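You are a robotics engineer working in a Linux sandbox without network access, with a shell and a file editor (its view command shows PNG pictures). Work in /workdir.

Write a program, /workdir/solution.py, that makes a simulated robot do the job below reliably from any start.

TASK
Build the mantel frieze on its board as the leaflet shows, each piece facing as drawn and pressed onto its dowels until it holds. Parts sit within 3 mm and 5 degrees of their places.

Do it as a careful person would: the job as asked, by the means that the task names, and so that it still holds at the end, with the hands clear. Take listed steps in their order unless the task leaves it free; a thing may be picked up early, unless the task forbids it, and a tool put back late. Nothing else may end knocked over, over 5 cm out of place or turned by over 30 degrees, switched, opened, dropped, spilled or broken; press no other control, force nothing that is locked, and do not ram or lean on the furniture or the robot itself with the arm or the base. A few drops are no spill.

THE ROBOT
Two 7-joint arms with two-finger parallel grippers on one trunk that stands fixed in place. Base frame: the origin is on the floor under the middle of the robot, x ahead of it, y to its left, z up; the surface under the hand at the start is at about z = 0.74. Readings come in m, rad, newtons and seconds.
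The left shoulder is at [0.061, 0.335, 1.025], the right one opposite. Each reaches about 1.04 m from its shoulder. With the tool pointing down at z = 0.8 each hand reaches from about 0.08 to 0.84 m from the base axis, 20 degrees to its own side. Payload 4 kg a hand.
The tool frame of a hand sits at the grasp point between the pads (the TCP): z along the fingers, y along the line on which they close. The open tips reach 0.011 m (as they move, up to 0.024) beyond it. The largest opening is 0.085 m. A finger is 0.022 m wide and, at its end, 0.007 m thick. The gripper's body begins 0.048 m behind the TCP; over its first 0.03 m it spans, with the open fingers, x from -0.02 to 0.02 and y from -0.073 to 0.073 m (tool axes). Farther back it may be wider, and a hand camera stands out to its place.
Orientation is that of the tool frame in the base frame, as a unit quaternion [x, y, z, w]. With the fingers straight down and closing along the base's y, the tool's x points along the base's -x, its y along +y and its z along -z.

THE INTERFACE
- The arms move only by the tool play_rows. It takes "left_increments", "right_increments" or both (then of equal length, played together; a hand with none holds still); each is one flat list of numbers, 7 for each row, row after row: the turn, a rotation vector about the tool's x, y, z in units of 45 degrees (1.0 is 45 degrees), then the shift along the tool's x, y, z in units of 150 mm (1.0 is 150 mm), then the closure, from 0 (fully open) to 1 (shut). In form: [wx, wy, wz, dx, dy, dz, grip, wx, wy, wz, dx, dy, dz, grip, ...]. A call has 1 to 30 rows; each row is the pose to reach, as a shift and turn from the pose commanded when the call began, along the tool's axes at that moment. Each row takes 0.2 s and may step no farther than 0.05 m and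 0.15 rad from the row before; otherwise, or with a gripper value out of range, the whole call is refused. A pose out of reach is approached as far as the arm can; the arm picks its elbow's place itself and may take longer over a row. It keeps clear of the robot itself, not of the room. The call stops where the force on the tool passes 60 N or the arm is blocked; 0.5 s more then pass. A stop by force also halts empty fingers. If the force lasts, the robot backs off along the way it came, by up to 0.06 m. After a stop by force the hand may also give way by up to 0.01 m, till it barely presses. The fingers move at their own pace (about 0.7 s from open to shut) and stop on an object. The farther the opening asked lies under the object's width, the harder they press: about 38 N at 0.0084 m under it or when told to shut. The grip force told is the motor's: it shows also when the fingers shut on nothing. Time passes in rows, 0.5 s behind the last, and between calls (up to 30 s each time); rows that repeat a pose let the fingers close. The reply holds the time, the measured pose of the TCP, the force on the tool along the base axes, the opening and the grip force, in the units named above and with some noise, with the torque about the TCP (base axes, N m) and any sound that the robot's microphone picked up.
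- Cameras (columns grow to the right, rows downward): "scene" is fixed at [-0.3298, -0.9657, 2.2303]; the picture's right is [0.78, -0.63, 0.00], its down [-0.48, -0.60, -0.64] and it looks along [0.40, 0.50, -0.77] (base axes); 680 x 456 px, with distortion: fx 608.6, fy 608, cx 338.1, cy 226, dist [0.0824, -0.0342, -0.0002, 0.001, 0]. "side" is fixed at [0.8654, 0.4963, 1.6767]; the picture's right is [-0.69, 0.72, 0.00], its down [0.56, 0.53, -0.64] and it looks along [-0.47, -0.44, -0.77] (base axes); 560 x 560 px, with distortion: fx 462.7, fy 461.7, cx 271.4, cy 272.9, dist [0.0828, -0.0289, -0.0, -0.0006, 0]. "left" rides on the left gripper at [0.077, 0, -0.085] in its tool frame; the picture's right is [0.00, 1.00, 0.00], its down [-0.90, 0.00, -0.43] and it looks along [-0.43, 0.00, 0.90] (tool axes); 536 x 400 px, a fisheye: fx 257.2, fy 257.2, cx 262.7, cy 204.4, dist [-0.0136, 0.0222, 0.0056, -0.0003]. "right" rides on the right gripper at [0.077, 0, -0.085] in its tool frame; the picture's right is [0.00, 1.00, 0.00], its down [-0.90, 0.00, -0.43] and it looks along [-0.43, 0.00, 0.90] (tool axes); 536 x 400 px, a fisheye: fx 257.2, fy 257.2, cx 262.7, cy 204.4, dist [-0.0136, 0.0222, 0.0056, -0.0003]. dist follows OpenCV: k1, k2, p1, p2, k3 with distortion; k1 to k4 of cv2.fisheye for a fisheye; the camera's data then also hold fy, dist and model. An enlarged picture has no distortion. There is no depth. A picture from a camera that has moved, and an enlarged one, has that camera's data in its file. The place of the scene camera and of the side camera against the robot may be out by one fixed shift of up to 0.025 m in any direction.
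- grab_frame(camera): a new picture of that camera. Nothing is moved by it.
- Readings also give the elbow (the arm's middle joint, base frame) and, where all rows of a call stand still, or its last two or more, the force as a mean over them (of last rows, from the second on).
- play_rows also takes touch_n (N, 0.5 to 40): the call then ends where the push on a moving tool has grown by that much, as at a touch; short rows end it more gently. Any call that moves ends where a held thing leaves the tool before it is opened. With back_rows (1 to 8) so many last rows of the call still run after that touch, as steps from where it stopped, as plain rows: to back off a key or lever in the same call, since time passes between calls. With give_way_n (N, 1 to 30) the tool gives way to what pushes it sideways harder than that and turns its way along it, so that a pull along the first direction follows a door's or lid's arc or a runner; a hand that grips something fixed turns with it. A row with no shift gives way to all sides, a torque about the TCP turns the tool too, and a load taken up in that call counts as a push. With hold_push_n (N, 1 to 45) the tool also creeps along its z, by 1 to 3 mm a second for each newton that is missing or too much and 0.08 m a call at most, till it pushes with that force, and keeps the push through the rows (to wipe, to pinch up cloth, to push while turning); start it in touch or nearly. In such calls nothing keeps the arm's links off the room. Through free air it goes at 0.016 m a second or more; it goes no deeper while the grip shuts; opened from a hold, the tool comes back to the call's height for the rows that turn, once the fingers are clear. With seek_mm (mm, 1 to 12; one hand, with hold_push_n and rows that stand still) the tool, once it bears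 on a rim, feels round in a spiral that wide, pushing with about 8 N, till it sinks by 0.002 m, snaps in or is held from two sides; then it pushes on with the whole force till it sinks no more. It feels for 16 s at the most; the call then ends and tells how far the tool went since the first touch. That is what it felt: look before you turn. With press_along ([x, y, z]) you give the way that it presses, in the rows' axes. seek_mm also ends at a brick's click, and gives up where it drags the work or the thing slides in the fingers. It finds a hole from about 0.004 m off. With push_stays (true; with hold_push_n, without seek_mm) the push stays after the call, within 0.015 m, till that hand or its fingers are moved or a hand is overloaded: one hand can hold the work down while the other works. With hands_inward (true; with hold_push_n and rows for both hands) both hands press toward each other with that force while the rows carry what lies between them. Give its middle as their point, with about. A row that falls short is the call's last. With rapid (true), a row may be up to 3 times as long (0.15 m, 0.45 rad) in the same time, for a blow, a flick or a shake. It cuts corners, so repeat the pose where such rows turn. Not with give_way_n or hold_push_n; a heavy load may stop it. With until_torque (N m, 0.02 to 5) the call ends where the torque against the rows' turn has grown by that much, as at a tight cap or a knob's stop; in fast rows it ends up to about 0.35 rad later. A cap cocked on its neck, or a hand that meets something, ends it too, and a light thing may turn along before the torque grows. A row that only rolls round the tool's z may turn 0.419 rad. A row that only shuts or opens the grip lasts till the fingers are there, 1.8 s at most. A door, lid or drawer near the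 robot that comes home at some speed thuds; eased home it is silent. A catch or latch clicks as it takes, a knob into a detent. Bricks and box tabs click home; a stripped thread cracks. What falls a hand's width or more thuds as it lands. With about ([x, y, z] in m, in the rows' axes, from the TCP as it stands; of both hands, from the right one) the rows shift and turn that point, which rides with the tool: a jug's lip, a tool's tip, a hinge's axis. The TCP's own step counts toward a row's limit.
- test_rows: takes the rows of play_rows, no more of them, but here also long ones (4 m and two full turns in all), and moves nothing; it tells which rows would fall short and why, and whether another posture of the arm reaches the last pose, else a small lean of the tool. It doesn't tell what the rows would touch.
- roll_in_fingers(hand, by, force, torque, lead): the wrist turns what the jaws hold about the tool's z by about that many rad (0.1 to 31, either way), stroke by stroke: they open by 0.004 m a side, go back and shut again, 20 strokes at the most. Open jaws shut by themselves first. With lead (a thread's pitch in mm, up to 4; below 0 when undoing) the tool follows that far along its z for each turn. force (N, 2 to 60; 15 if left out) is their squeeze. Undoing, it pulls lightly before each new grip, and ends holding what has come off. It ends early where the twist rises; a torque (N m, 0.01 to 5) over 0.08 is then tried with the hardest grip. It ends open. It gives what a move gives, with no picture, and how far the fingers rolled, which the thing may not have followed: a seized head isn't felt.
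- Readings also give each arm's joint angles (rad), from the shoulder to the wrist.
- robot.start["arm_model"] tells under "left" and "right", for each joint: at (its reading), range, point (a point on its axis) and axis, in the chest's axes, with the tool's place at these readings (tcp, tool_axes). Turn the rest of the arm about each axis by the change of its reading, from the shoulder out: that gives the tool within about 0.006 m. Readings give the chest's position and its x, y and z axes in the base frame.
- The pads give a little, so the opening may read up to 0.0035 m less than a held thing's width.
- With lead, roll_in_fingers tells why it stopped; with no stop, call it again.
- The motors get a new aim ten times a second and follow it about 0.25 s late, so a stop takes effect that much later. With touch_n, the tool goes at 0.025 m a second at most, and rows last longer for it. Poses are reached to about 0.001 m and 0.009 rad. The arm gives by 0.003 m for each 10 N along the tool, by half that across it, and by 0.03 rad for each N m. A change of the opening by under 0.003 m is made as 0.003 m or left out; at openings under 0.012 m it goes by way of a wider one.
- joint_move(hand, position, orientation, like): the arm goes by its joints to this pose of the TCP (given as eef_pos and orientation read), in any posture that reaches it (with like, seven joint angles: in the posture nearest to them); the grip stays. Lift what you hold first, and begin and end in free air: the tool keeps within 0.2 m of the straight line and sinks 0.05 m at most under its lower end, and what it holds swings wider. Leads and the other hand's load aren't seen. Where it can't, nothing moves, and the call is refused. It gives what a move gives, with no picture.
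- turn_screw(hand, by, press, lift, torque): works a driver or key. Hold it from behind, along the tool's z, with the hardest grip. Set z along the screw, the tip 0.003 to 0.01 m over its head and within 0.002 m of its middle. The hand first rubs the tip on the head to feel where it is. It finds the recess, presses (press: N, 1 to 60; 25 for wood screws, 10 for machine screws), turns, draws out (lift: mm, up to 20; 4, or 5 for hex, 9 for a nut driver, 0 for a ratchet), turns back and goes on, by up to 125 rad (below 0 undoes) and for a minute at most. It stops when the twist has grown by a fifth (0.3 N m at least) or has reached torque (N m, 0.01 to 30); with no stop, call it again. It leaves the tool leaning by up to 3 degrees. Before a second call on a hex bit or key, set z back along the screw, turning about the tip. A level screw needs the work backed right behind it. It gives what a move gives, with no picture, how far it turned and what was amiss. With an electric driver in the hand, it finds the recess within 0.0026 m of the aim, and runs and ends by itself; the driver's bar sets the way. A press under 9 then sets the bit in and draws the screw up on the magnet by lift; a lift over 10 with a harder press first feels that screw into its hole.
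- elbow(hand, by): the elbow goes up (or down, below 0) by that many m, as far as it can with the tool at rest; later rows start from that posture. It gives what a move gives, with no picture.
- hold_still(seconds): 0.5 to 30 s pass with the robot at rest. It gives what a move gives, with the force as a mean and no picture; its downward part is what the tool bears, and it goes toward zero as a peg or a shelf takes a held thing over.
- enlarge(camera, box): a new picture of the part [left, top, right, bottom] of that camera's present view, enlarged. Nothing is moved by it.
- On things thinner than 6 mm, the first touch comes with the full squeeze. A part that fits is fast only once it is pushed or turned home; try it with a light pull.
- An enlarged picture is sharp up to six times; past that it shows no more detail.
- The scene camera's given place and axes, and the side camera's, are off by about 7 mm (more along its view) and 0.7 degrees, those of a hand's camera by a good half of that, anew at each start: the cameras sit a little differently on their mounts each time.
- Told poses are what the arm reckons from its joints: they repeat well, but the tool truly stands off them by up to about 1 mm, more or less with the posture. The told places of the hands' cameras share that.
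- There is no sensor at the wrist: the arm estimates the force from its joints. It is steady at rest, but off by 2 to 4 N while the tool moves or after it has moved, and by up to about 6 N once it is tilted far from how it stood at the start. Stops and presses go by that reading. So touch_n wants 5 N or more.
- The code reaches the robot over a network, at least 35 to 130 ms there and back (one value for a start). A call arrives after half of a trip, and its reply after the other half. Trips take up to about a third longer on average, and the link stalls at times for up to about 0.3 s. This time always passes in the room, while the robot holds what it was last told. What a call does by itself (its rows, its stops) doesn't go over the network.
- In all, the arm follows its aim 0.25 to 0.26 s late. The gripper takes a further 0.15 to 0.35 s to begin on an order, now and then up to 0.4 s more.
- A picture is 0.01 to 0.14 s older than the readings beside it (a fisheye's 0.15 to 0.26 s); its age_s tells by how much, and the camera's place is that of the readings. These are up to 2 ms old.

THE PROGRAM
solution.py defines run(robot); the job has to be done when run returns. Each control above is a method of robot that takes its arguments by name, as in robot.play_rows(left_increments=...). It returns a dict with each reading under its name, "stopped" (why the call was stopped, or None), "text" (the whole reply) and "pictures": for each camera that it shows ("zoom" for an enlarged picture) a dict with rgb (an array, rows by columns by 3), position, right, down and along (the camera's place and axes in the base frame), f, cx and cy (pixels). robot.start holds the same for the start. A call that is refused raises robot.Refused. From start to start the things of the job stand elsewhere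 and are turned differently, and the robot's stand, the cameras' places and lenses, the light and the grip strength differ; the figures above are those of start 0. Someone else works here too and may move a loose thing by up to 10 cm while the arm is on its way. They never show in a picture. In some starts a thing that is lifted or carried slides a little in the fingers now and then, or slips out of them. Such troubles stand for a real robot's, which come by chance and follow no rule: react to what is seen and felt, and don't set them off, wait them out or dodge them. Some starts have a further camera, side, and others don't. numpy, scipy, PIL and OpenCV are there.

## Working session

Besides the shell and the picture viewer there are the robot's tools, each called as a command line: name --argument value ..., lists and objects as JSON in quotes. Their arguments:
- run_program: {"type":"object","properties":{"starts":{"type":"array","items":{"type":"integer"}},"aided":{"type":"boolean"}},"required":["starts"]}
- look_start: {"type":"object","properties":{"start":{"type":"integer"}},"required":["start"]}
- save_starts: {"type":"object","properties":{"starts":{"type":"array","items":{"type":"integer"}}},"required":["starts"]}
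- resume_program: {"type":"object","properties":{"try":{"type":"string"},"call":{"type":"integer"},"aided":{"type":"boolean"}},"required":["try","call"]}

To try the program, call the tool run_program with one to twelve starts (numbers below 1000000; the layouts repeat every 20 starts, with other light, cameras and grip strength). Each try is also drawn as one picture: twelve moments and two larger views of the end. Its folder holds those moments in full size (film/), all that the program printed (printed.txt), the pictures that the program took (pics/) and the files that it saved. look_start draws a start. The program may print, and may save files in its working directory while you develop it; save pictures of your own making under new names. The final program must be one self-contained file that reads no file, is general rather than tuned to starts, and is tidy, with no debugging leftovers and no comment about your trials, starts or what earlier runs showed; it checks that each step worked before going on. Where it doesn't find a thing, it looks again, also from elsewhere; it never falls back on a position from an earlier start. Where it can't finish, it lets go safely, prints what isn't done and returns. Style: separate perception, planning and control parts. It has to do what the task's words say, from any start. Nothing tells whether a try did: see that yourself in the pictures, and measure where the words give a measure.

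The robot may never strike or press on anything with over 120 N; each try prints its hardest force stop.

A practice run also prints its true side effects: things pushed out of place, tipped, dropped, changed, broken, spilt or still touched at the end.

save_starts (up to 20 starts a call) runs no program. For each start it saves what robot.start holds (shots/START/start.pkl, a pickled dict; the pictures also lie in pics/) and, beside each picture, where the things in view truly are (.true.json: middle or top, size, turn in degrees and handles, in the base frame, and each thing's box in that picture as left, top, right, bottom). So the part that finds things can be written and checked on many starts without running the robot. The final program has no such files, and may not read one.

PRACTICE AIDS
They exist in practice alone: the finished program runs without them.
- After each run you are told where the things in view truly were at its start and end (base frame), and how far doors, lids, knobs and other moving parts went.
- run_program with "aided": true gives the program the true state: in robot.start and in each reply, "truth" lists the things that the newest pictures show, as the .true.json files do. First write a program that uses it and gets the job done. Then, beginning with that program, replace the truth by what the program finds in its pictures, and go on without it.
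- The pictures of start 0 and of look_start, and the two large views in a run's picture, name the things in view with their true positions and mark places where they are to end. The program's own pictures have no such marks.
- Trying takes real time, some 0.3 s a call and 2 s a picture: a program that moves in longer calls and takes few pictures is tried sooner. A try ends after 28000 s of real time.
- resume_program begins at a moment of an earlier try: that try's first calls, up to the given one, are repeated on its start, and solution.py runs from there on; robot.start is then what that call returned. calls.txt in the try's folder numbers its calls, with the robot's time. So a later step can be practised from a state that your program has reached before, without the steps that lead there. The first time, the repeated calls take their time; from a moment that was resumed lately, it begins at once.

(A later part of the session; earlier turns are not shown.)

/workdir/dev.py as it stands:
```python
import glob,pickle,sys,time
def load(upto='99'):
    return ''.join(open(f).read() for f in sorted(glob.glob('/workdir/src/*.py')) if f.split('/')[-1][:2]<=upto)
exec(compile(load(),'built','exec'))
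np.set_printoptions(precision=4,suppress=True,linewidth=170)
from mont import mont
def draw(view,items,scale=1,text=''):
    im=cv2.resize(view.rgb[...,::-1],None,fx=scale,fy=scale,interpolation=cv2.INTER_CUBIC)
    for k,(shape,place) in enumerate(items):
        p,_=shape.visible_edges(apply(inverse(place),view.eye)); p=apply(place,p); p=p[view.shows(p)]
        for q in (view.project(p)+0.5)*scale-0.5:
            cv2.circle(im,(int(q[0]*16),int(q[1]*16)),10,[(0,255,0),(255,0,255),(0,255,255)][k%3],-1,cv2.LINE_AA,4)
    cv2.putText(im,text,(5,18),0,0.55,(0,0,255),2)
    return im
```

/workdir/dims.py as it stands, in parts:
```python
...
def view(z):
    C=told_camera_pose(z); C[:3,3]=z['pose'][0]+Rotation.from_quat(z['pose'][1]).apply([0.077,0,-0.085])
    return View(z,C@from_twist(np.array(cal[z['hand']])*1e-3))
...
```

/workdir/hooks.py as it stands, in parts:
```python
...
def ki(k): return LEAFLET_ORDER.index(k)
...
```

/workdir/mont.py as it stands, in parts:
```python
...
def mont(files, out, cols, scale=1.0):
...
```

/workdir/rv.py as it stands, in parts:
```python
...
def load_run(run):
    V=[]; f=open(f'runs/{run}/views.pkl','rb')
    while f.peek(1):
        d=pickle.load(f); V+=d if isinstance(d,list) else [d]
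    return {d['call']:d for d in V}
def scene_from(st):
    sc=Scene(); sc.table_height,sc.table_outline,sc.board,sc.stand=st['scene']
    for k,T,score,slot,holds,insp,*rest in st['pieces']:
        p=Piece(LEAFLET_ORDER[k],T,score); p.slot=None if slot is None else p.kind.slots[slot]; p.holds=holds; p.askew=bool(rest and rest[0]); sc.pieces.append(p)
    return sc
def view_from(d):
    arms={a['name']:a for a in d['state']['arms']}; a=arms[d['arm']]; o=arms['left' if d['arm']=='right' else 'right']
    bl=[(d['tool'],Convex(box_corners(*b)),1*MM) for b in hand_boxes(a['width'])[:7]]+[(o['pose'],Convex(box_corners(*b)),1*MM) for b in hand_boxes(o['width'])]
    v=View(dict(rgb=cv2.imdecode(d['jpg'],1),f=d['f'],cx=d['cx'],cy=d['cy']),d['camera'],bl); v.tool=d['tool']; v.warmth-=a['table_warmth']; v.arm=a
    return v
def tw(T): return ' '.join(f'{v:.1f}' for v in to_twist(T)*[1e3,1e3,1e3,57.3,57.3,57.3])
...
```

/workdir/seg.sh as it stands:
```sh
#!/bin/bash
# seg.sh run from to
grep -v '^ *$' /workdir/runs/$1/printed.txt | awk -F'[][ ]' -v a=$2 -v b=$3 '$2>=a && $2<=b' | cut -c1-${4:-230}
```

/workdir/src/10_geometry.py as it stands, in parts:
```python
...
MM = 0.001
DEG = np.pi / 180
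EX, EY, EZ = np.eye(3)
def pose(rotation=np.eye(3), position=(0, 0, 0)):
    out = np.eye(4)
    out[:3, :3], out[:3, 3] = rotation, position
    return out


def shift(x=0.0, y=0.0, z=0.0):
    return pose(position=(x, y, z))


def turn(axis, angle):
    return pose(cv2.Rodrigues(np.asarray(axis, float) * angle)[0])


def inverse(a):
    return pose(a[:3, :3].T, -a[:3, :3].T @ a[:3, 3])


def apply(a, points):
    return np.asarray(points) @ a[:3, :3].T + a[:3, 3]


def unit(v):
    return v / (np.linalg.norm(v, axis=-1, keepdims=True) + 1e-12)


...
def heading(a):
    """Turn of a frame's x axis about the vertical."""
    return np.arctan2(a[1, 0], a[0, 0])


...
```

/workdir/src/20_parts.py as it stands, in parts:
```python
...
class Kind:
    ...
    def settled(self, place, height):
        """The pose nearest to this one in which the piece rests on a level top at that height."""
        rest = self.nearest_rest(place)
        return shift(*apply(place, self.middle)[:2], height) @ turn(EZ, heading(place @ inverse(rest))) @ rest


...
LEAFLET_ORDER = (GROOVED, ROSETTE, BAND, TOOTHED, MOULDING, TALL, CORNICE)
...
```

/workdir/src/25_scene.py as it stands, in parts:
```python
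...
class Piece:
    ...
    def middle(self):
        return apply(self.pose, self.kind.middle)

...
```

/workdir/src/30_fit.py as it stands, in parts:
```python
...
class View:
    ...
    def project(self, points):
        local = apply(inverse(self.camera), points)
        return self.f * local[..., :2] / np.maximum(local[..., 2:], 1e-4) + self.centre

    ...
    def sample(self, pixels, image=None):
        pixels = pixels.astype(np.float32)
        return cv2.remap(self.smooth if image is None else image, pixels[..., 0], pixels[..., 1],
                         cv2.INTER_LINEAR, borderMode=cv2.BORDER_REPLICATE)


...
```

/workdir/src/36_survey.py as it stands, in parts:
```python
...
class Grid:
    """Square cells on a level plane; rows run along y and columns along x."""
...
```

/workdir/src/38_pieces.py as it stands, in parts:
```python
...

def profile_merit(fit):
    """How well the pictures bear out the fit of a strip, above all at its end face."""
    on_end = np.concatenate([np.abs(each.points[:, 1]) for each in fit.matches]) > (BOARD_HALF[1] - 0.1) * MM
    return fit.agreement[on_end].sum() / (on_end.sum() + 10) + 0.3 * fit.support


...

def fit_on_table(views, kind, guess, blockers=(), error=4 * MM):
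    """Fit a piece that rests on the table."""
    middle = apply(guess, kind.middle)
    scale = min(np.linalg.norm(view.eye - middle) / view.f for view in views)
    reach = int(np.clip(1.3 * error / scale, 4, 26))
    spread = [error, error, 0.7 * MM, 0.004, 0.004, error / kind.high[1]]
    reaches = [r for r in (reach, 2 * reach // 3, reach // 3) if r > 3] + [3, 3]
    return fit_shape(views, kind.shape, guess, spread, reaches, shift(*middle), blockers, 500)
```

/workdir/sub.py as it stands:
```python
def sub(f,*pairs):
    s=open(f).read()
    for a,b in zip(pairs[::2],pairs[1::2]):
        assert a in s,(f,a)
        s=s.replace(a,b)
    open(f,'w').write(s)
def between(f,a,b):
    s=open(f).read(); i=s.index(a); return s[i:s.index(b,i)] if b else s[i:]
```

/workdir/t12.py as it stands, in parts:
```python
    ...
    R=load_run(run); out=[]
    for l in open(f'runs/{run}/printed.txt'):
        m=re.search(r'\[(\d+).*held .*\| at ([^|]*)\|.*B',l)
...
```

run_program --starts '[20,21,22,23]'

```text
start 20: the program ran to its end; ended at 1683 s after 809 calls; force stops 0; side effects: none; picture: runs/026_start20/film.png
truly, at the start (base frame, m): grooved block middle [0.431, 0.452, 0.748], turned 136.0 degrees; grooved block middle [0.504, 0.3, 0.748], turned -140.0 degrees; grooved block middle [0.604, 0.337, 0.748], turned 129.0 degrees; grooved block middle [0.641, 0.247, 0.748], turned 71.0 degrees; round rosette middle [0.4, 0.275, 0.747], turned -64.0 degrees; round rosette middle [0.327, 0.229, 0.747], turned 8.0 degrees; round rosette middle [0.354, 0.353, 0.747], turned -95.0 degrees; dark flat band middle [0.314, -0.102, 0.751], turned -86.0 degrees; toothed strip middle [0.403, -0.549, 0.748], turned -167.0 degrees; toothed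 strip middle [0.606, -0.428, 0.748], turned 157.0 degrees; toothed strip middle [0.514, -0.381, 0.748], turned 69.0 degrees; toothed strip middle [0.509, -0.468, 0.748], turned 102.0 degrees; rounded moulding middle [0.364, -0.044, 0.753], turned -89.0 degrees; tall block middle [0.71, -0.381, 0.747], turned 68.0 degrees; tall block middle [0.415, -0.344, 0.747], turned 162.0 degrees; tall block middle [0.403, -0.448, 0.747], turned -140.0 degrees
truly, at the end (base frame, m): grooved block middle [0.551, -0.11, 0.767], turned -90.0 degrees; grooved block middle [0.552, 0.01, 0.767], turned -90.0 degrees; grooved block middle [0.551, -0.23, 0.767], turned -90.0 degrees; grooved block middle [0.552, 0.13, 0.767], turned -90.0 degrees; round rosette middle [0.552, 0.07, 0.765], turned -31.0 degrees; round rosette middle [0.552, -0.05, 0.765], turned 6.0 degrees; round rosette middle [0.551, -0.17, 0.765], turned -35.0 degrees; dark flat band middle [0.509, -0.05, 0.769], turned 90.0 degrees; toothed strip middle [0.49, -0.23, 0.766], turned -90.0 degrees; toothed strip middle [0.49, -0.11, 0.766], turned -90.0 degrees; toothed strip middle [0.49, 0.13, 0.766], turned -90.0 degrees; toothed strip middle [0.49, 0.01, 0.766], turned -90.0 degrees; rounded moulding middle [0.595, -0.05, 0.771], turned -90.0 degrees; tall block middle [0.61, -0.23, 0.775], turned 90.0 degrees; tall block middle [0.611, 0.01, 0.775], turned 90.0 degrees; tall block middle [0.611, 0.13, 0.775], turned 90.0 degrees
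                                                                                                                                                                                                                                                                                                                                                                                                                                                                                                                                                                                                                                                                                                                                                                                                                                                                                                                                                                                                                                                                                                                                                                                                                                                                                                                                                                                                                                                                                                                                                                                                                                                                                                                                                                                                                                                                                                                                                                                                                                                                                                                                                                                                                                                                                                                                                                                                                                                                                               
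[809 1684s 1001] 400 MB END 18 hold; [(480, 'redo 0')] slides [128, 597, 746] stuck [477, 551, 603]

start 21: the program ran to its end; ended at 991 s after 430 calls; force stops 0; side effects: none; picture: runs/026_start21/film.png
truly, at the start (base frame, m): grooved block middle [0.501, 0.645, 0.748], turned -91.0 degrees; grooved block middle [0.55, 0.392, 0.748], turned -90.0 degrees; grooved block middle [0.738, 0.544, 0.748], turned 102.0 degrees; grooved block middle [0.745, 0.384, 0.748], turned -132.0 degrees; round rosette middle [0.409, 0.365, 0.747], turned 1.0 degrees; round rosette middle [0.654, 0.441, 0.747], turned -125.0 degrees; round rosette middle [0.6, 0.576, 0.747], turned 9.0 degrees; dark flat band middle [0.36, 0.075, 0.751], turned -89.0 degrees; toothed strip middle [0.581, -0.319, 0.748], turned 64.0 degrees; toothed strip middle [0.7, -0.191, 0.748], turned -123.0 degrees; toothed strip middle [0.427, -0.397, 0.748], turned -28.0 degrees; toothed strip middle [0.631, -0.171, 0.748], turned 6.0 degrees; rounded moulding middle [0.408, 0.08, 0.753], turned -91.0 degrees; tall block middle [0.574, -0.157, 0.747], turned -105.0 degrees; tall block middle [0.511, -0.21, 0.747], turned 176.0 degrees; tall block middle [0.503, -0.365, 0.747], turned 48.0 degrees
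truly, at the end (base frame, m): grooved block middle [0.602, 0.16, 0.767], turned -90.0 degrees; grooved block middle [0.602, 0.28, 0.767], turned -90.0 degrees; grooved block middle [0.602, 0.04, 0.767], turned -90.0 degrees; grooved block middle [0.602, -0.08, 0.767], turned -90.0 degrees; round rosette middle [0.602, -0.02, 0.765], turned 37.0 degrees; round rosette middle [0.602, 0.22, 0.765], turned -106.0 degrees; round rosette middle [0.602, 0.1, 0.765], turned 8.0 degrees; dark flat band middle [0.36, 0.075, 0.751], turned -89.0 degrees; toothed strip middle [0.581, -0.319, 0.748], turned 64.0 degrees; toothed strip middle [0.7, -0.191, 0.748], turned -123.0 degrees; toothed strip middle [0.427, -0.397, 0.748], turned -28.0 degrees; toothed strip middle [0.631, -0.171, 0.748], turned 6.0 degrees; rounded moulding middle [0.408, 0.08, 0.753], turned -91.0 degrees; tall block middle [0.574, -0.157, 0.747], turned -105.0 degrees; tall block middle [0.511, -0.21, 0.747], turned 176.0 degrees; tall block middle [0.503, -0.365, 0.747], turned 48.0 degrees
                                                                                                                                                                                                                                                                                                                                                                                                                                                                                                                                                                                                                                                                                                                                                                                                                                                                                                                                                                                                                                                                                                                                                                                                                                                                                                                                                                           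                                                                                                                                                                                                                                                                                                                                                                                                                                                                                                                                                                                                                                                                                                                                                                                                                                                                                                                                                                                                                                 
[430 991s 478] 461 MB END 7 hold; [(59, 'grooved block is not where it was'), (239, 'redo 0'), (428, 'GIVEUP', 'no dark band is to be found')] slides [106, 237] stuck [206, 236, 272]

start 22: the program ran to its end; ended at 1681 s after 816 calls; force stops 0; side effects: none; picture: runs/026_start22/film.png
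truly, at the start (base frame, m): grooved block middle [0.692, 0.363, 0.748], turned -139.0 degrees; grooved block middle [0.546, 0.347, 0.748], turned -10.0 degrees; grooved block middle [0.453, 0.288, 0.748], turned -7.0 degrees; grooved block middle [0.642, 0.472, 0.748], turned 165.0 degrees; round rosette middle [0.373, 0.219, 0.747], turned 49.0 degrees; round rosette middle [0.391, 0.413, 0.747], turned 83.0 degrees; round rosette middle [0.634, 0.225, 0.747], turned 132.0 degrees; dark flat band middle [0.323, -0.085, 0.751], turned -91.0 degrees; toothed strip middle [0.625, -0.543, 0.748], turned -124.0 degrees; toothed strip middle [0.356, -0.415, 0.748], turned 88.0 degrees; toothed strip middle [0.314, -0.432, 0.748], turned 88.0 degrees; toothed strip middle [0.741, -0.344, 0.748], turned 142.0 degrees; rounded moulding middle [0.366, -0.05, 0.753], turned -90.0 degrees; tall block middle [0.497, -0.477, 0.747], turned 38.0 degrees; tall block middle [0.424, -0.366, 0.747], turned 152.0 degrees; tall block middle [0.394, -0.493, 0.747], turned 76.0 degrees
truly, at the end (base frame, m): grooved block middle [0.552, -0.11, 0.767], turned -90.0 degrees; grooved block middle [0.552, 0.01, 0.767], turned -90.0 degrees; grooved block middle [0.552, 0.13, 0.767], turned -90.0 degrees; grooved block middle [0.552, -0.23, 0.767], turned -90.0 degrees; round rosette middle [0.552, -0.05, 0.765], turned 45.0 degrees; round rosette middle [0.552, -0.17, 0.765], turned 113.0 degrees; round rosette middle [0.552, 0.07, 0.765], turned 165.0 degrees; dark flat band middle [0.509, -0.05, 0.769], turned 90.0 degrees; toothed strip middle [0.49, -0.11, 0.766], turned -90.0 degrees; toothed strip middle [0.49, 0.13, 0.766], turned -90.0 degrees; toothed strip middle [0.49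, 0.01, 0.766], turned -90.0 degrees; toothed strip middle [0.49, -0.23, 0.766], turned -90.0 degrees; rounded moulding middle [0.595, -0.05, 0.771], turned -90.0 degrees; tall block middle [0.611, -0.11, 0.775], turned 90.0 degrees; tall block middle [0.611, 0.01, 0.775], turned -90.0 degrees; tall block middle [0.611, -0.23, 0.775], turned 90.0 degrees
                                                                                                                                                                                                                                                                                                                                                                                                                                                                                                                                                                                                                                                                                                                                                                                                                                                                                                                                                                                                                                                                                                                                                                                                                                                                                                                                                                                                                                                                                                                                                                                                                                                                                                                                                                                                                                                                                                                                                                                                                                                                                                                           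                                                                                                                                                                                                                                                                                                                                                              
[816 1681s 870] 435 MB END 18 hold; [(115, 'grooved block is not where it was')] slides [585] stuck [557]

start 23: the program ran to its end; ended at 1370 s after 709 calls; force stops 0; side effects: none; picture: runs/026_start23/film.png
truly, at the start (base frame, m): grooved block middle [0.594, 0.531, 0.748], turned 18.0 degrees; grooved block middle [0.371, 0.387, 0.748], turned 169.0 degrees; grooved block middle [0.487, 0.384, 0.748], turned -69.0 degrees; grooved block middle [0.704, 0.41, 0.748], turned -107.0 degrees; round rosette middle [0.291, 0.392, 0.747], turned -36.0 degrees; round rosette middle [0.438, 0.586, 0.747], turned 177.0 degrees; round rosette middle [0.358, 0.517, 0.747], turned 130.0 degrees; dark flat band middle [0.26, 0.061, 0.751], turned -90.0 degrees; toothed strip middle [0.632, -0.22, 0.748], turned -41.0 degrees; toothed strip middle [0.244, -0.187, 0.748], turned 179.0 degrees; toothed strip middle [0.264, -0.293, 0.748], turned -177.0 degrees; toothed strip middle [0.557, -0.407, 0.748], turned 96.0 degrees; rounded moulding middle [0.302, 0.026, 0.753], turned -90.0 degrees; tall block middle [0.442, -0.279, 0.747], turned -125.0 degrees; tall block middle [0.351, -0.276, 0.747], turned 174.0 degrees; tall block middle [0.348, -0.361, 0.747], turned 138.0 degrees
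truly, at the end (base frame, m): grooved block middle [0.502, -0.011, 0.767], turned -90.0 degrees; grooved block middle [0.502, 0.109, 0.767], turned -90.0 degrees; grooved block middle [0.502, 0.229, 0.767], turned -90.0 degrees; grooved block middle [0.502, -0.131, 0.767], turned -90.0 degrees; round rosette middle [0.502, -0.071, 0.765], turned 50.0 degrees; round rosette middle [0.502, 0.169, 0.765], turned -157.0 degrees; round rosette middle [0.502, 0.049, 0.765], turned 130.0 degrees; dark flat band middle [0.46, 0.049, 0.769], turned -90.0 degrees; toothed strip middle [0.44, -0.131, 0.766], turned -90.0 degrees; toothed strip middle [0.44, 0.229, 0.766], turned -90.0 degrees; toothed strip middle [0.44, 0.109, 0.766], turned -90.0 degrees; toothed strip middle [0.44, -0.011, 0.766], turned -90.0 degrees; rounded moulding middle [0.546, 0.049, 0.771], turned -90.0 degrees; tall block middle [0.561, 0.109, 0.775], turned -90.0 degrees; tall block middle [0.561, 0.229, 0.775], turned 90.0 degrees; tall block middle [0.561, -0.011, 0.775], turned -90.0 degrees
                                                                                                                                                                                                                                                                                                                                                                                                                                                                                                                                                                                                                                                                                                                                                                                                                                                                                                                                                                                                                                                                                                                                                                                                                                                                                                                                                                   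                                                                                                                                                                                                                                                                                                                                                                                                                                                                                                                                                                                                                                                                                                                                                                                                                                                                                                                                                                                                                                                                                                                                                         
[709 1370s 657] 408 MB END 18 hold; [] slides [] stuck [190, 323, 355]
```

```bash
cd /workdir; ./seg.sh 026_start21 0 60 420 | head -12;  ./seg.sh 026_start21 300 430 250 | grep -v "held\|release\|push\|slide"
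```

```text
[5 25s 9]    joint_move left [-0.986, 0.302, -0.267, 1.663, 0.089, 1.187, 0.7]
[41 123s 45] mount -0.7 3.8 2.8 -0.2 0.6 -0.3 board 608.0 100.2 757.9 0.0 -0.0 -0.0 rms 0.42 [17, 16, 16, 22, 20]
[54 156s 60] mount -3.7 -0.3 2.9 0.0 0.2 0.2 board 609.7 99.5 758.5 -0.1 -0.1 0.0 rms 0.53 [17, 17, 16, 22, 21]
[54 156s 94] refresh [4, 3, 2, 3, 0, 4, 1] corn0(0.465,0.100,-2) 0.70, dark0(0.409,0.076,179) 0.40, dark0(0.360,0.064,2) 0.55, groo0(0.503,0.645,-1) 0.57, groo0(0.739,0.544,-168) 0.45, groo0(0.550,0.392,-0) 0.38, groo0(0.745,0.383,-42) 0.44, tall1(0.409,-0.287,-16) 0.16, tall1(0.503,-0.365,-42) 0.13, tall1(0.510,-0.210,-94) 0.12, tall1(0.573,-0.157,165) 0.11, rose0(0.409,0.363,-33) 0.19, rose0(0.600,0.575,-148) 0.20,
[54 156s 94] == checkpoint grooved block
[56 180s 100] refresh [4, 3, 2, 3, 0, 4, 1] groo0(0.551,0.392,-0) 0.57
[56 180s 100] MOVE grooved block left w48 tilt 0/0 to [0.601 0.28  0.759] slot q [-0.639  1.066 -1.058]
[59 188s 103] track False 0.01 -0.0 -0.4 0.0 -0.0 0.0 3.7
[59 188s 103] SETBACK the grooved block is not where it was
[302 592s 289] profile roun0(0.358,0.077,1) 0.80
[328 668s 322] refresh [0, 0, 2, 3, 0, 4, 1] dark0(0.409,0.076,179) 0.48, dark0(0.359,0.074,-179) 0.55
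[332 687s 327] refresh [0, 0, 1, 3, 1, 4, 1] roun0(0.409,0.079,-1) 0.47
[334 692s 330] profile roun0(0.409,0.087,-1) 0.47
[338 704s 333] refresh [0, 0, 1, 3, 1, 4, 1] dark0(0.359,0.074,1) 0.80
[343 718s 338] profile roun0(0.358,0.077,1) 0.80
[346 724s 340] refresh [0, 0, 0, 3, 2, 4, 1] 
[352 735s 359]   window [0.6506 0.3139 0.7652] None
[352 735s 359] SEARCH [348, 350, 352] 2 (0.651, 0.314, 0.74) (0.0, 1.0, 0.0) -> None
[356 761s 366] refresh [0, 0, 0, 3, 2, 4, 1] 
[365 781s 388]   window [0.5506 0.314  0.7652] None
[365 781s 388] SEARCH [360, 362, 365] 2 (0.551, 0.314, 0.74) (0.0, 1.0, 0.0) -> None
[370 810s 396] refresh [0, 0, 0, 3, 1, 4, 1] 
[379 830s 419]   window [0.4506 0.3141 0.7652] 0.84 0.850 360.8 75.1 740.8 0.0 0.0 -178.6
[379 830s 419] SEARCH [374, 376, 379] 2 (0.451, 0.314, 0.74) (0.0, 1.0, 0.0) -> dark0(0.361,0.075,-179) 0.85
[384 857s 426] refresh [0, 0, 1, 3, 1, 4, 1] dark0(0.359,0.075,1) 0.81
[389 870s 430] profile roun0(0.358,0.077,1) 0.81
[413 936s 460] refresh [1, 0, 2, 4, 0, 4, 1] dark0(0.410,0.080,179) 0.31, dark0(0.361,0.068,1) 0.42, toot0(0.580,-0.318,154) 0.18, groo3(0.498,0.280,-61) 0.08
[417 954s 466] refresh [1, 0, 1, 4, 1, 4, 1] roun0(0.409,0.079,-1) 0.47
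[419 960s 468] profile roun0(0.409,0.087,-1) 0.47
[423 972s 472] refresh [1, 0, 1, 4, 1, 4, 1] dark0(0.359,0.075,1) 0.79
[428 985s 476] profile roun0(0.359,0.077,1) 0.79
[428 985s 476] GIVEUP no dark band is to be found
```

```bash
cd /workdir; cat > t26.py <<'EOF'
from rv import *
def profile(run,c1,c2,show=True):
    R=load_run(run); v=view_from(R[c1]); e=view_from(R[c2]); sc=scene_from(R[c2]['state'])
    piece=[p for p in sc.loose if p.kind.is_long][-1]; height=sc.table_height
    along = np.arctan2(piece.pose[1, 1], piece.pose[0, 1])
    fits = [(fit_on_table([e], kind, shift(*piece.middle[:2], height) @ turn(EZ, yaw) @ rest), kind,i)
            for kind in LONG_KINDS for yaw in (along - np.pi / 2, along + np.pi / 2) for i,rest in enumerate(kind.rests)]
    fits.sort(key=lambda x:-profile_merit(x[0]))
    print(piece.kind.name,tw(piece.pose))
    for f,k,i in fits[:5]: print('  ',k.name,i,f'{profile_merit(f):.2f} {f.support:.2f}',tw(f.pose))
    b=[f for f in fits if f[1] is piece.kind][0]
    return [draw(v,[(piece.kind.shape,piece.pose)]),draw(e,[]),draw(e,[(fits[0][1].shape,fits[0][0].pose)],text=fits[0][1].name),draw(e,[(b[1].shape,b[0].pose)],text=b[1].name)]
if __name__=='__main__':
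    ims=profile('026_start21',338,343)+profile('026_start21',332,334)
    mont(ims,'v/a.png',4,0.8)
EOF
python3 t26.py
```

```text
dark band 359.0 74.3 740.2 -0.0 -0.0 -178.5
   rounded moulding 0 0.78 0.90 359.0 77.7 741.2 0.1 0.1 1.4
   dark band 0 0.68 0.60 360.3 77.5 740.8 -0.0 0.3 -178.5
   rounded moulding 0 0.63 0.87 359.7 72.0 738.0 -0.6 -0.9 -178.5
   dark band 0 0.59 0.61 360.2 80.6 742.5 0.6 -0.0 1.5
   dark band 1 0.40 0.37 371.9 76.4 747.1 126.6 1.6 -126.5
rounded moulding 408.6 79.1 740.2 0.0 0.0 -1.4
   rounded moulding 0 0.77 0.82 408.3 87.8 743.9 0.9 0.5 -1.5
   rounded moulding 0 0.67 0.87 409.7 84.8 743.2 -0.6 -0.5 178.6
   dark band 0 0.49 0.39 410.2 82.2 741.5 0.1 -0.2 178.6
   dark band 0 0.47 0.40 410.2 82.2 741.5 0.1 0.0 -1.4
   rounded moulding 1 0.41 0.54 424.8 79.8 748.1 -126.6 1.6 126.6
```

View /workdir/v/a.png

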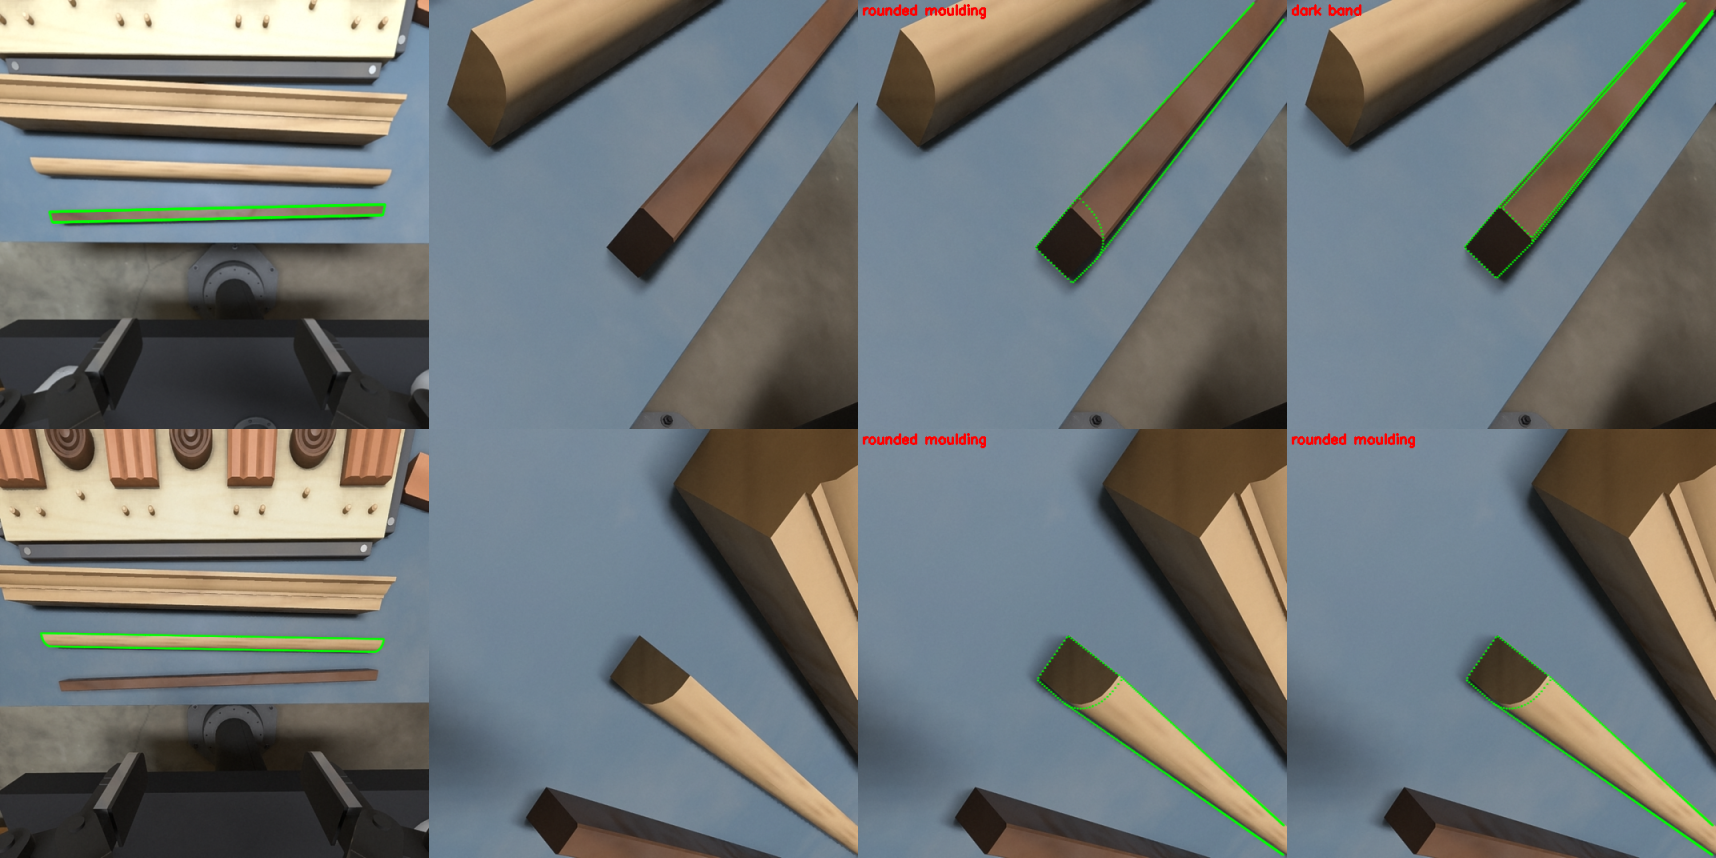

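```bash
cd /workdir; ls runs/*/views.pkl | wc -l; du -sh runs; df -h . | tail -1; cat > t27.py <<'EOF'
from rv import *
import re
cases=[]
for f in sorted(glob.glob('runs/0[12]*/views.pkl')):
    run=f.split('/')[1]
    if run<'015': continue
    try: L=[l for l in open(f'runs/{run}/printed.txt') if '] profile' in l]
    except: continue
    if not L: continue
    try: R=load_run(run)
    except Exception as e: print(run,e); continue
    seen=[]
    for l in L:
        c=int(l[1:].split()[0]); calls=sorted(R)
        if c not in R: continue
        prev=calls[calls.index(c)-1]
        sc=scene_from(R[c]['state']); p=[p for p in sc.loose if p.kind.is_long][-1]
        key=(round(p.middle[0],2),round(p.middle[1],2),R[c]['arm'])
        if key in seen: continue
        seen.append(key); cases.append((run,c,R[prev],R[c],l.split('profile')[1].strip()))
pickle.dump(cases,open('data/profiles.pkl','wb')); print(len(cases))
EOF
python3 t27.py
```

```text
24
2.9G	runs
/dev/vda        252G  4.5G   77G   6% /
59
```

```bash
cd /workdir; cat > t28.py <<'EOF'
from rv import *
def end_face_match(view, kind, place, mode):
    end = np.sign(apply(inverse(place), view.eye)[1]) * kind.high[1]
    edges = kind.shape.edges[np.abs(kind.shape.edges[:, 1] - end) < 0.01 * MM]
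    faces = edges[:, 6:12].reshape(-1, 2, 3)
    outward = faces.sum(1) * (1, 0, 1)
    slides = np.array(list(itertools.product(np.arange(-5, 5.1, 0.33), np.arange(-10, 10.1, 0.5), (0,)))) * MM
    slides = slides @ pose(np.c_[np.cross(place[:3,1],EZ),place[:3,1],EZ])[:3,:3].T
    def at(d): return view.sample(view.project(apply(place, edges[:, :3] + outward * d) + slides[:, None]))
    inner, outer = at(-0.7*MM), at(0.7*MM)
    def diff(a,b): return np.minimum(np.linalg.norm(a-b,axis=-1)/(np.linalg.norm(a+b,axis=-1)/2+60)/mode[1],1)
    if mode[0]==0: s=diff(inner,outer)
    else:
        face=np.median(at(-2.5*MM),axis=1,keepdims=True)
        s=diff(outer,face)-diff(inner,face) if mode[0]==1 else np.minimum(diff(inner,outer),1-diff(inner,face))
    s=s.mean(1); return s.max(), shift(*slides[s.argmax()])@place
if __name__=='__main__':
    cases=pickle.load(open('data/profiles.pkl','rb'))
    for n,(run,c,d1,d2,res) in enumerate(cases):
        e=view_from(d2); sc=scene_from(d2['state']); piece=[p for p in sc.loose if p.kind.is_long][-1]; height=sc.table_height
        along = np.arctan2(piece.pose[1, 1], piece.pose[0, 1]); out=[]
        for mode in [(0,0.12),(1,0.15),(2,0.15)]:
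            fits = [(*end_face_match(e, kind, shift(*piece.middle[:2], height) @ turn(EZ, yaw) @ rest,mode), kind,i)
                for kind in LONG_KINDS for yaw in (along - np.pi / 2, along + np.pi / 2)[:3-len(kind.symmetries)] for i,rest in enumerate(kind.rests)]
            fits.sort(key=lambda x:-x[0])
            out.append(f'{fits[0][2].name[:4]}{fits[0][3]} {heading(fits[0][1])/DEG:4.0f} {fits[0][0]:.2f} +{fits[0][0]-fits[1][0]:.2f} {fits[1][2].name[:1]}{fits[1][3]}')
        print(n,run[1:3]+run[9:],c,res[:5],res.split(',')[2].split(')')[0],'|',' | '.join(out),flush=True)
EOF
time python3 t28.py
```

```text
0 180 262 roun0 1 | roun0    1 1.00 +0.15 r0 | roun0    1 0.59 +0.17 r0 | roun0    1 0.59 +0.17 r0
1 180 272 dark1 -176 | dark0    4 0.97 +0.11 r0 | dark0    4 0.59 +0.24 r0 | dark0    4 0.62 +0.25 r0
2 182 273 dark0 -1 | dark0   -1 1.00 +0.06 r0 | dark0   -1 0.70 +0.37 r0 | dark0   -1 0.71 +0.38 r0
3 183 272 dark1 0 | dark0    0 1.00 +0.14 r0 | dark0    0 0.70 +0.29 r0 | dark0    0 0.73 +0.32 r0
4 184 261 dark0 -177 | dark0    3 1.00 +0.15 r0 | dark0    3 0.63 +0.28 r0 | dark0    3 0.65 +0.30 r0
5 184 430 roun0 -0 | roun0   -0 1.00 +0.15 r0 | roun0   -0 0.56 +0.14 r0 | roun0   -0 0.57 +0.13 r0
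6 184 698 corn0 -1 | corn0   -1 1.00 +0.20 c0 | corn0   -1 0.46 +0.09 r1 | corn0   -1 0.46 +0.07 r1
7 186 322 dark1 -3 | dark0   -3 1.00 +0.15 r0 | dark0   -3 0.69 +0.34 r0 | dark0   -3 0.71 +0.35 r0
8 201 301 dark0 -179 | dark0 -179 0.98 +0.12 r0 | dark0 -179 0.70 +0.32 r0 | dark0 -179 0.71 +0.34 r0
9 205 281 dark0 -180 | dark0 -180 0.97 +0.11 r0 | dark0 -180 0.69 +0.26 r0 | dark0 -180 0.74 +0.30 r0
10 2112 261 roun0 -3 | roun0   -3 1.00 +0.15 r0 | roun0   -3 0.54 +0.12 r0 | roun0   -3 0.54 +0.12 r0
11 2112 271 dark0 178 | dark0   -2 1.00 +0.14 r0 | dark0   -2 0.65 +0.28 d1 | dark0   -2 0.67 +0.29 d1
12 2112 724 corn0 -0 | corn0   -0 1.00 +0.21 c0 | corn0   -0 0.47 +0.06 r1 | corn0   -0 0.47 +0.05 r1
13 217 284 dark0 0 | dark0 -180 0.93 +0.10 r0 | dark0 -180 0.66 +0.22 r0 | dark0 -180 0.69 +0.24 r0
14 217 454 roun0 0 | roun0    0 1.00 +0.16 r0 | roun0    0 0.62 +0.18 r0 | roun0    0 0.63 +0.18 r0
15 217 791 corn0 -2 | corn0   -2 1.00 +0.21 c0 | roun1   -2 0.39 +0.01 c0 | roun1   -2 0.43 +0.02 d1
16 219 324 dark0 2 | dark0    2 1.00 +0.15 r0 | dark0    2 0.73 +0.36 d1 | dark0    2 0.73 +0.35 d1
17 219 507 roun0 0 | roun0    0 1.00 +0.15 r0 | roun0    0 0.57 +0.18 r0 | roun0    0 0.57 +0.18 d0
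18 2313 300 dark0 3 | dark0 -177 0.99 +0.14 r0 | dark0 -177 0.66 +0.30 d1 | dark0 -177 0.67 +0.29 d1
19 2313 469 roun0 2 | roun0    2 1.00 +0.14 r0 | roun0    2 0.58 +0.16 r0 | roun0    2 0.58 +0.16 r0
20 2313 733 corn0 1 | corn0    1 1.00 +0.20 c0 | corn0    1 0.49 +0.09 d1 | corn0    1 0.49 +0.07 d1
21 236 326 dark0 177 | dark0  177 1.00 +0.15 r0 | dark0  177 0.68 +0.30 d1 | dark0  177 0.69 +0.30 d1
22 236 505 roun0 -1 | roun0   -1 1.00 +0.15 r0 | roun0   -1 0.59 +0.20 d0 | roun0   -1 0.59 +0.18 d0
23 236 759 corn0 2 | corn0    2 1.00 +0.19 c0 | corn0    2 0.51 +0.15 r1 | corn0    2 0.51 +0.13 r1
24 239 289 roun0 0 | roun0    0 1.00 +0.15 r0 | roun0    0 0.54 +0.19 r0 | roun0    0 0.54 +0.17 d0
25 239 299 dark0 2 | dark0    2 1.00 +0.15 r0 | dark0    2 0.74 +0.36 d1 | dark0    2 0.74 +0.35 d1
26 239 474 corn0 -0 | corn0   -0 1.00 +0.23 c0 | corn0   -0 0.48 +0.07 r1 | corn0   -0 0.48 +0.06 r1
27 239 908 corn0 -60 | corn0  -60 1.00 +0.27 c0 | corn0  -60 0.57 +0.18 c0 | corn0  -60 0.57 +0.18 c0
28 2414 305 dark0 178 | dark0  178 1.00 +0.13 r0 | dark0  178 0.67 +0.29 d1 | dark0  178 0.69 +0.30 d1
29 2414 345 corn0 1 | corn0    1 1.00 +0.20 c0 | corn0    1 0.53 +0.16 r1 | corn0    1 0.53 +0.14 d1
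30 2414 392 roun0 -0 | roun0   -0 1.00 +0.15 r0 | roun0   -0 0.42 +0.10 r0 | roun0   -0 0.42 +0.10 r1
31 2414 416 corn0 0 | corn0    0 1.00 +0.20 c0 | corn0    0 0.43 +0.03 d1 | dark1    0 0.43 +0.00 c0
32 2414 437 corn0 0 | corn0    0 1.00 +0.18 c0 | corn0    0 0.47 +0.10 r1 | corn0    0 0.47 +0.08 d1
33 2414 458 corn0 -0 | corn0   -0 1.00 +0.18 c0 | corn0   -0 0.46 +0.09 d1 | corn0   -0 0.46 +0.06 d1
34 2414 2222 corn0 0 | corn0    0 1.00 +0.18 c0 | corn0    0 0.47 +0.11 c0 | corn0    0 0.47 +0.07 r1
35 2415 339 dark0 2 | dark0    2 0.95 +0.11 r0 | dark0    2 0.64 +0.21 r0 | dark0    2 0.68 +0.25 r0
36 2415 586 roun0 -2 | roun0   -2 1.00 +0.16 r0 | roun0   -2 0.56 +0.13 r0 | roun0   -2 0.56 +0.12 r0
37 2415 900 corn0 0 | corn0    0 1.00 +0.23 c0 | corn0    0 0.53 +0.15 d1 | corn0    0 0.53 +0.13 r1
38 2416 373 dark0 178 | dark0   -2 1.00 +0.14 r0 | dark0   -2 0.66 +0.30 r0 | dark0   -2 0.67 +0.29 d1
39 2416 483 corn0 -2 | corn0   -2 1.00 +0.20 c0 | corn0   -2 0.42 +0.04 r1 | corn0   -2 0.42 +0.01 d1
40 2515 339 dark0 -178 | dark0    2 0.96 +0.11 r0 | dark0    2 0.66 +0.25 r0 | dark0    2 0.70 +0.28 r0
41 2515 376 corn0 0 | corn0    0 1.00 +0.23 c0 | corn0    0 0.51 +0.12 d1 | corn0    0 0.51 +0.09 d1
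42 2515 448 roun0 -1 | roun0   -0 0.65 +0.02 c0 | roun0   -0 0.19 +0.00 d0 | roun0   -0 0.24 +0.01 d0
43 2515 486 corn0 60 | corn0   60 0.99 +0.23 c0 | corn0   60 0.41 +0.05 d1 | dark1   60 0.41 +0.00 c0
44 2515 538 dark0 -180 | dark0  180 0.99 +0.12 r0 | dark0  180 0.63 +0.30 r0 | dark0  180 0.64 +0.30 r0
45 2515 715 roun0 -1 | roun0   -0 0.63 +0.03 c0 | dark0  180 0.22 +0.02 r0 | dark0  180 0.27 +0.03 r0
46 2515 1040 dark1 -1 | roun0   -1 1.00 +0.15 r0 | roun0   -1 0.59 +0.19 r0 | roun0   -1 0.59 +0.19 r0
47 2620 356 dark0 -176 | dark0    4 0.97 +0.12 r0 | dark0    4 0.62 +0.25 r0 | dark0    4 0.65 +0.28 r0
48 2620 529 roun0 1 | roun0    1 1.00 +0.16 r0 | roun0    1 0.57 +0.16 r0 | roun0    1 0.57 +0.16 r0
49 2620 770 corn0 -0 | corn0   -0 1.00 +0.18 c0 | corn0   -0 0.58 +0.16 c0 | corn0   -0 0.58 +0.13 d1
50 2621 293 roun0 -1 | roun0   -1 1.00 +0.15 r0 | roun0   -1 0.56 +0.17 r0 | roun0   -1 0.56 +0.17 r0
51 2621 302 roun0 1 | dark0    1 0.99 +0.14 r0 | dark0    1 0.66 +0.27 r0 | dark0    1 0.69 +0.29 r0
52 2622 284 dark0 179 | dark0   -1 0.98 +0.13 r0 | dark0   -1 0.64 +0.27 r0 | dark0   -1 0.66 +0.28 r0
53 2622 450 roun0 -0 | roun0   -0 1.00 +0.16 r0 | roun0   -0 0.58 +0.13 r0 | roun0   -0 0.58 +0.12 d0
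54 2622 459 corn0 0 | corn0    0 1.00 +0.21 c0 | corn0    0 0.51 +0.12 r1 | corn0    0 0.51 +0.10 r1
55 2622 774 corn0 60 | corn0   60 0.98 +0.19 c0 | corn0   60 0.52 +0.13 c0 | corn0   60 0.52 +0.12 c0
56 2623 265 dark0 -180 | dark0    0 1.00 +0.15 r0 | dark0    0 0.71 +0.28 r0 | dark0    0 0.75 +0.32 r0
57 2623 433 roun0 -0 | roun0   -0 1.00 +0.15 r0 | roun0   -0 0.70 +0.25 r0 | roun0   -0 0.70 +0.23 r0
58 2623 670 corn0 -0 | corn0   -0 1.00 +0.19 c0 | corn0   -0 0.46 +0.04 r1 | corn0   -0 0.46 +0.02 r1
real	1m4.697s
user	1m0.684s
sys	0m5.721s
```

```bash
cd /workdir; cat t22.py; cat > ed1.py <<'EOF'
from sub import *
sub('src/38_pieces.py',between('src/38_pieces.py','def profile_merit','def fit_on_table'),'''def match_end_face(view, kind, place, slides):
    """The share of a strip's nearer end face whose outline shows as an edge, at best among these
    slides (in the strip's own frame); and the pose where it does."""
    end = np.sign(apply(inverse(place), view.eye)[1]) * kind.high[1]
    edges = kind.shape.edges[np.abs(kind.shape.edges[:, 1] - end) < 0.01 * MM]
    points = apply(place, edges[:, :3])
    along = unit(view.project(apply(place, edges[:, :3] + edges[:, 3:6] * MM)) - view.project(points))
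    across = along[:, ::-1] * (-1, 1) * TOL * MM * view.f / np.linalg.norm(points[0] - view.eye)
    pixels = view.project(points + slides[:, None])
    one, other = view.sample(pixels + across), view.sample(pixels - across)
    contrast = np.linalg.norm(one - other, axis=2) / (np.linalg.norm(one + other, axis=2) / 2 + 60)
    shares = np.minimum(contrast / SAT, 1).mean(1)
    return shares.max(), shift(*slides[shares.argmax()]) @ place


def read_profile(piece, end_view, views, height):
    """Tell from its end face which strip this is, how it lies and which way it faces.
    Returns the share of that face's outline that the picture bears out."""
    lying = shift(*piece.middle[:2], height) @ turn(EZ, np.arctan2(piece.pose[1, 1], piece.pose[0, 1]) - np.pi / 2)
    slides = Grid((-6 * MM, -12 * MM), (6 * MM, 12 * MM), 0.4 * MM, 0).points.reshape(-1, 3) @ lying[:3, :3].T
    share, place, piece.kind = max(((*match_end_face(end_view, kind, lying @ turn(EZ, yaw) @ rest, slides), kind)
                                    for kind in LONG_KINDS for yaw in (0, np.pi) for rest in kind.rests),
                                   key=lambda entry: entry[0])
    piece.pose = piece.kind.settled(fit_on_table(views, piece.kind, place).pose, height)
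    return share


''')
EOF
python3 ed1.py; cat > t28.py <<'EOF'
from rv import *
import dev
cases=pickle.load(open('data/profiles.pkl','rb'))
modes=[(0.7,0.12),(0.5,0.12),(0.35,0.12),(0.35,0.07),(0.5,0.2)]
res={m:[] for m in modes}
for n,(run,c,d1,d2,r) in enumerate(cases):
    if n in (42,45): continue
    e=view_from(d2); sc=scene_from(d2['state']); piece=[p for p in sc.loose if p.kind.is_long][-1]; height=sc.table_height
    lying = shift(*piece.middle[:2], height) @ turn(EZ, np.arctan2(piece.pose[1, 1], piece.pose[0, 1]) - np.pi / 2)
    slides = Grid((-6 * MM, -12 * MM), (6 * MM, 12 * MM), 0.4 * MM, 0).points.reshape(-1, 3) @ lying[:3, :3].T
    for m in modes:
        dev.TOL,dev.SAT=m
        fits = [(*match_end_face(e, kind, lying @ turn(EZ, yaw) @ rest,slides), kind,i,yaw) for kind in LONG_KINDS for yaw in (0,np.pi)[:3-len(kind.symmetries)] for i,rest in enumerate(kind.rests)]
        fits.sort(key=lambda x:-x[0]); res[m].append((fits[0][0],fits[0][0]-fits[1][0],ki(fits[0][2])*100+fits[0][3]*10+(fits[0][4]>0)) if (ki:=LEAFLET_ORDER.index) else 0)
for m in modes:
    a=np.array(res[m]); print(m,'best',np.percentile(a[:,0],[0,10,50]),'margin',np.percentile(a[:,1],[0,10,50]),'differs',(a[:,2]!=np.array(res[modes[0]])[:,2]).sum())
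EOF
time python3 t28.py
```

```text
from t19 import *
import re
for f in sorted(glob.glob('runs/0*/printed.txt')):
    run=f.split('/')[1]
    if len(sys.argv)>1 and not re.search(sys.argv[1],run): continue
    L=open(f).read().split('\n'); n=0
    for i,l in enumerate(L):
        m=re.search(r'SEARCH (\[.*?\]) (\d) (\(.*?\)) (\(.*?\)) -> (.*)',l)
        if m and any('window' in x for x in L[i-3:i]):
            n+=1
            if n>3: break
            print(run,m[5],'|',[x for x in L[i-3:i] if 'window' in x][-1].split(']')[-1])
            try: V,sc,p=trial(run,eval(m[1]),LEAFLET_ORDER[int(m[2])],eval(m[3]),eval(m[4]),False)
            except Exception as e: print(repr(e))
(0.7, 0.12) best [0.9293 0.9704 1.    ] margin [0.0618 0.1032 0.1495] differs 0
(0.5, 0.12) best [0.905  0.9423 1.    ] margin [0.0824 0.1059 0.176 ] differs 0
(0.35, 0.12) best [0.8692 0.909  0.9926] margin [0.0615 0.0912 0.1959] differs 0
(0.35, 0.07) best [0.9559 0.9839 1.    ] margin [0.1114 0.1331 0.1766] differs 0
(0.5, 0.2) best [0.8305 0.8694 0.9726] margin [0.0376 0.0583 0.1941] differs 0
real	0m59.517s
user	0m57.691s
sys	0m7.802s
```

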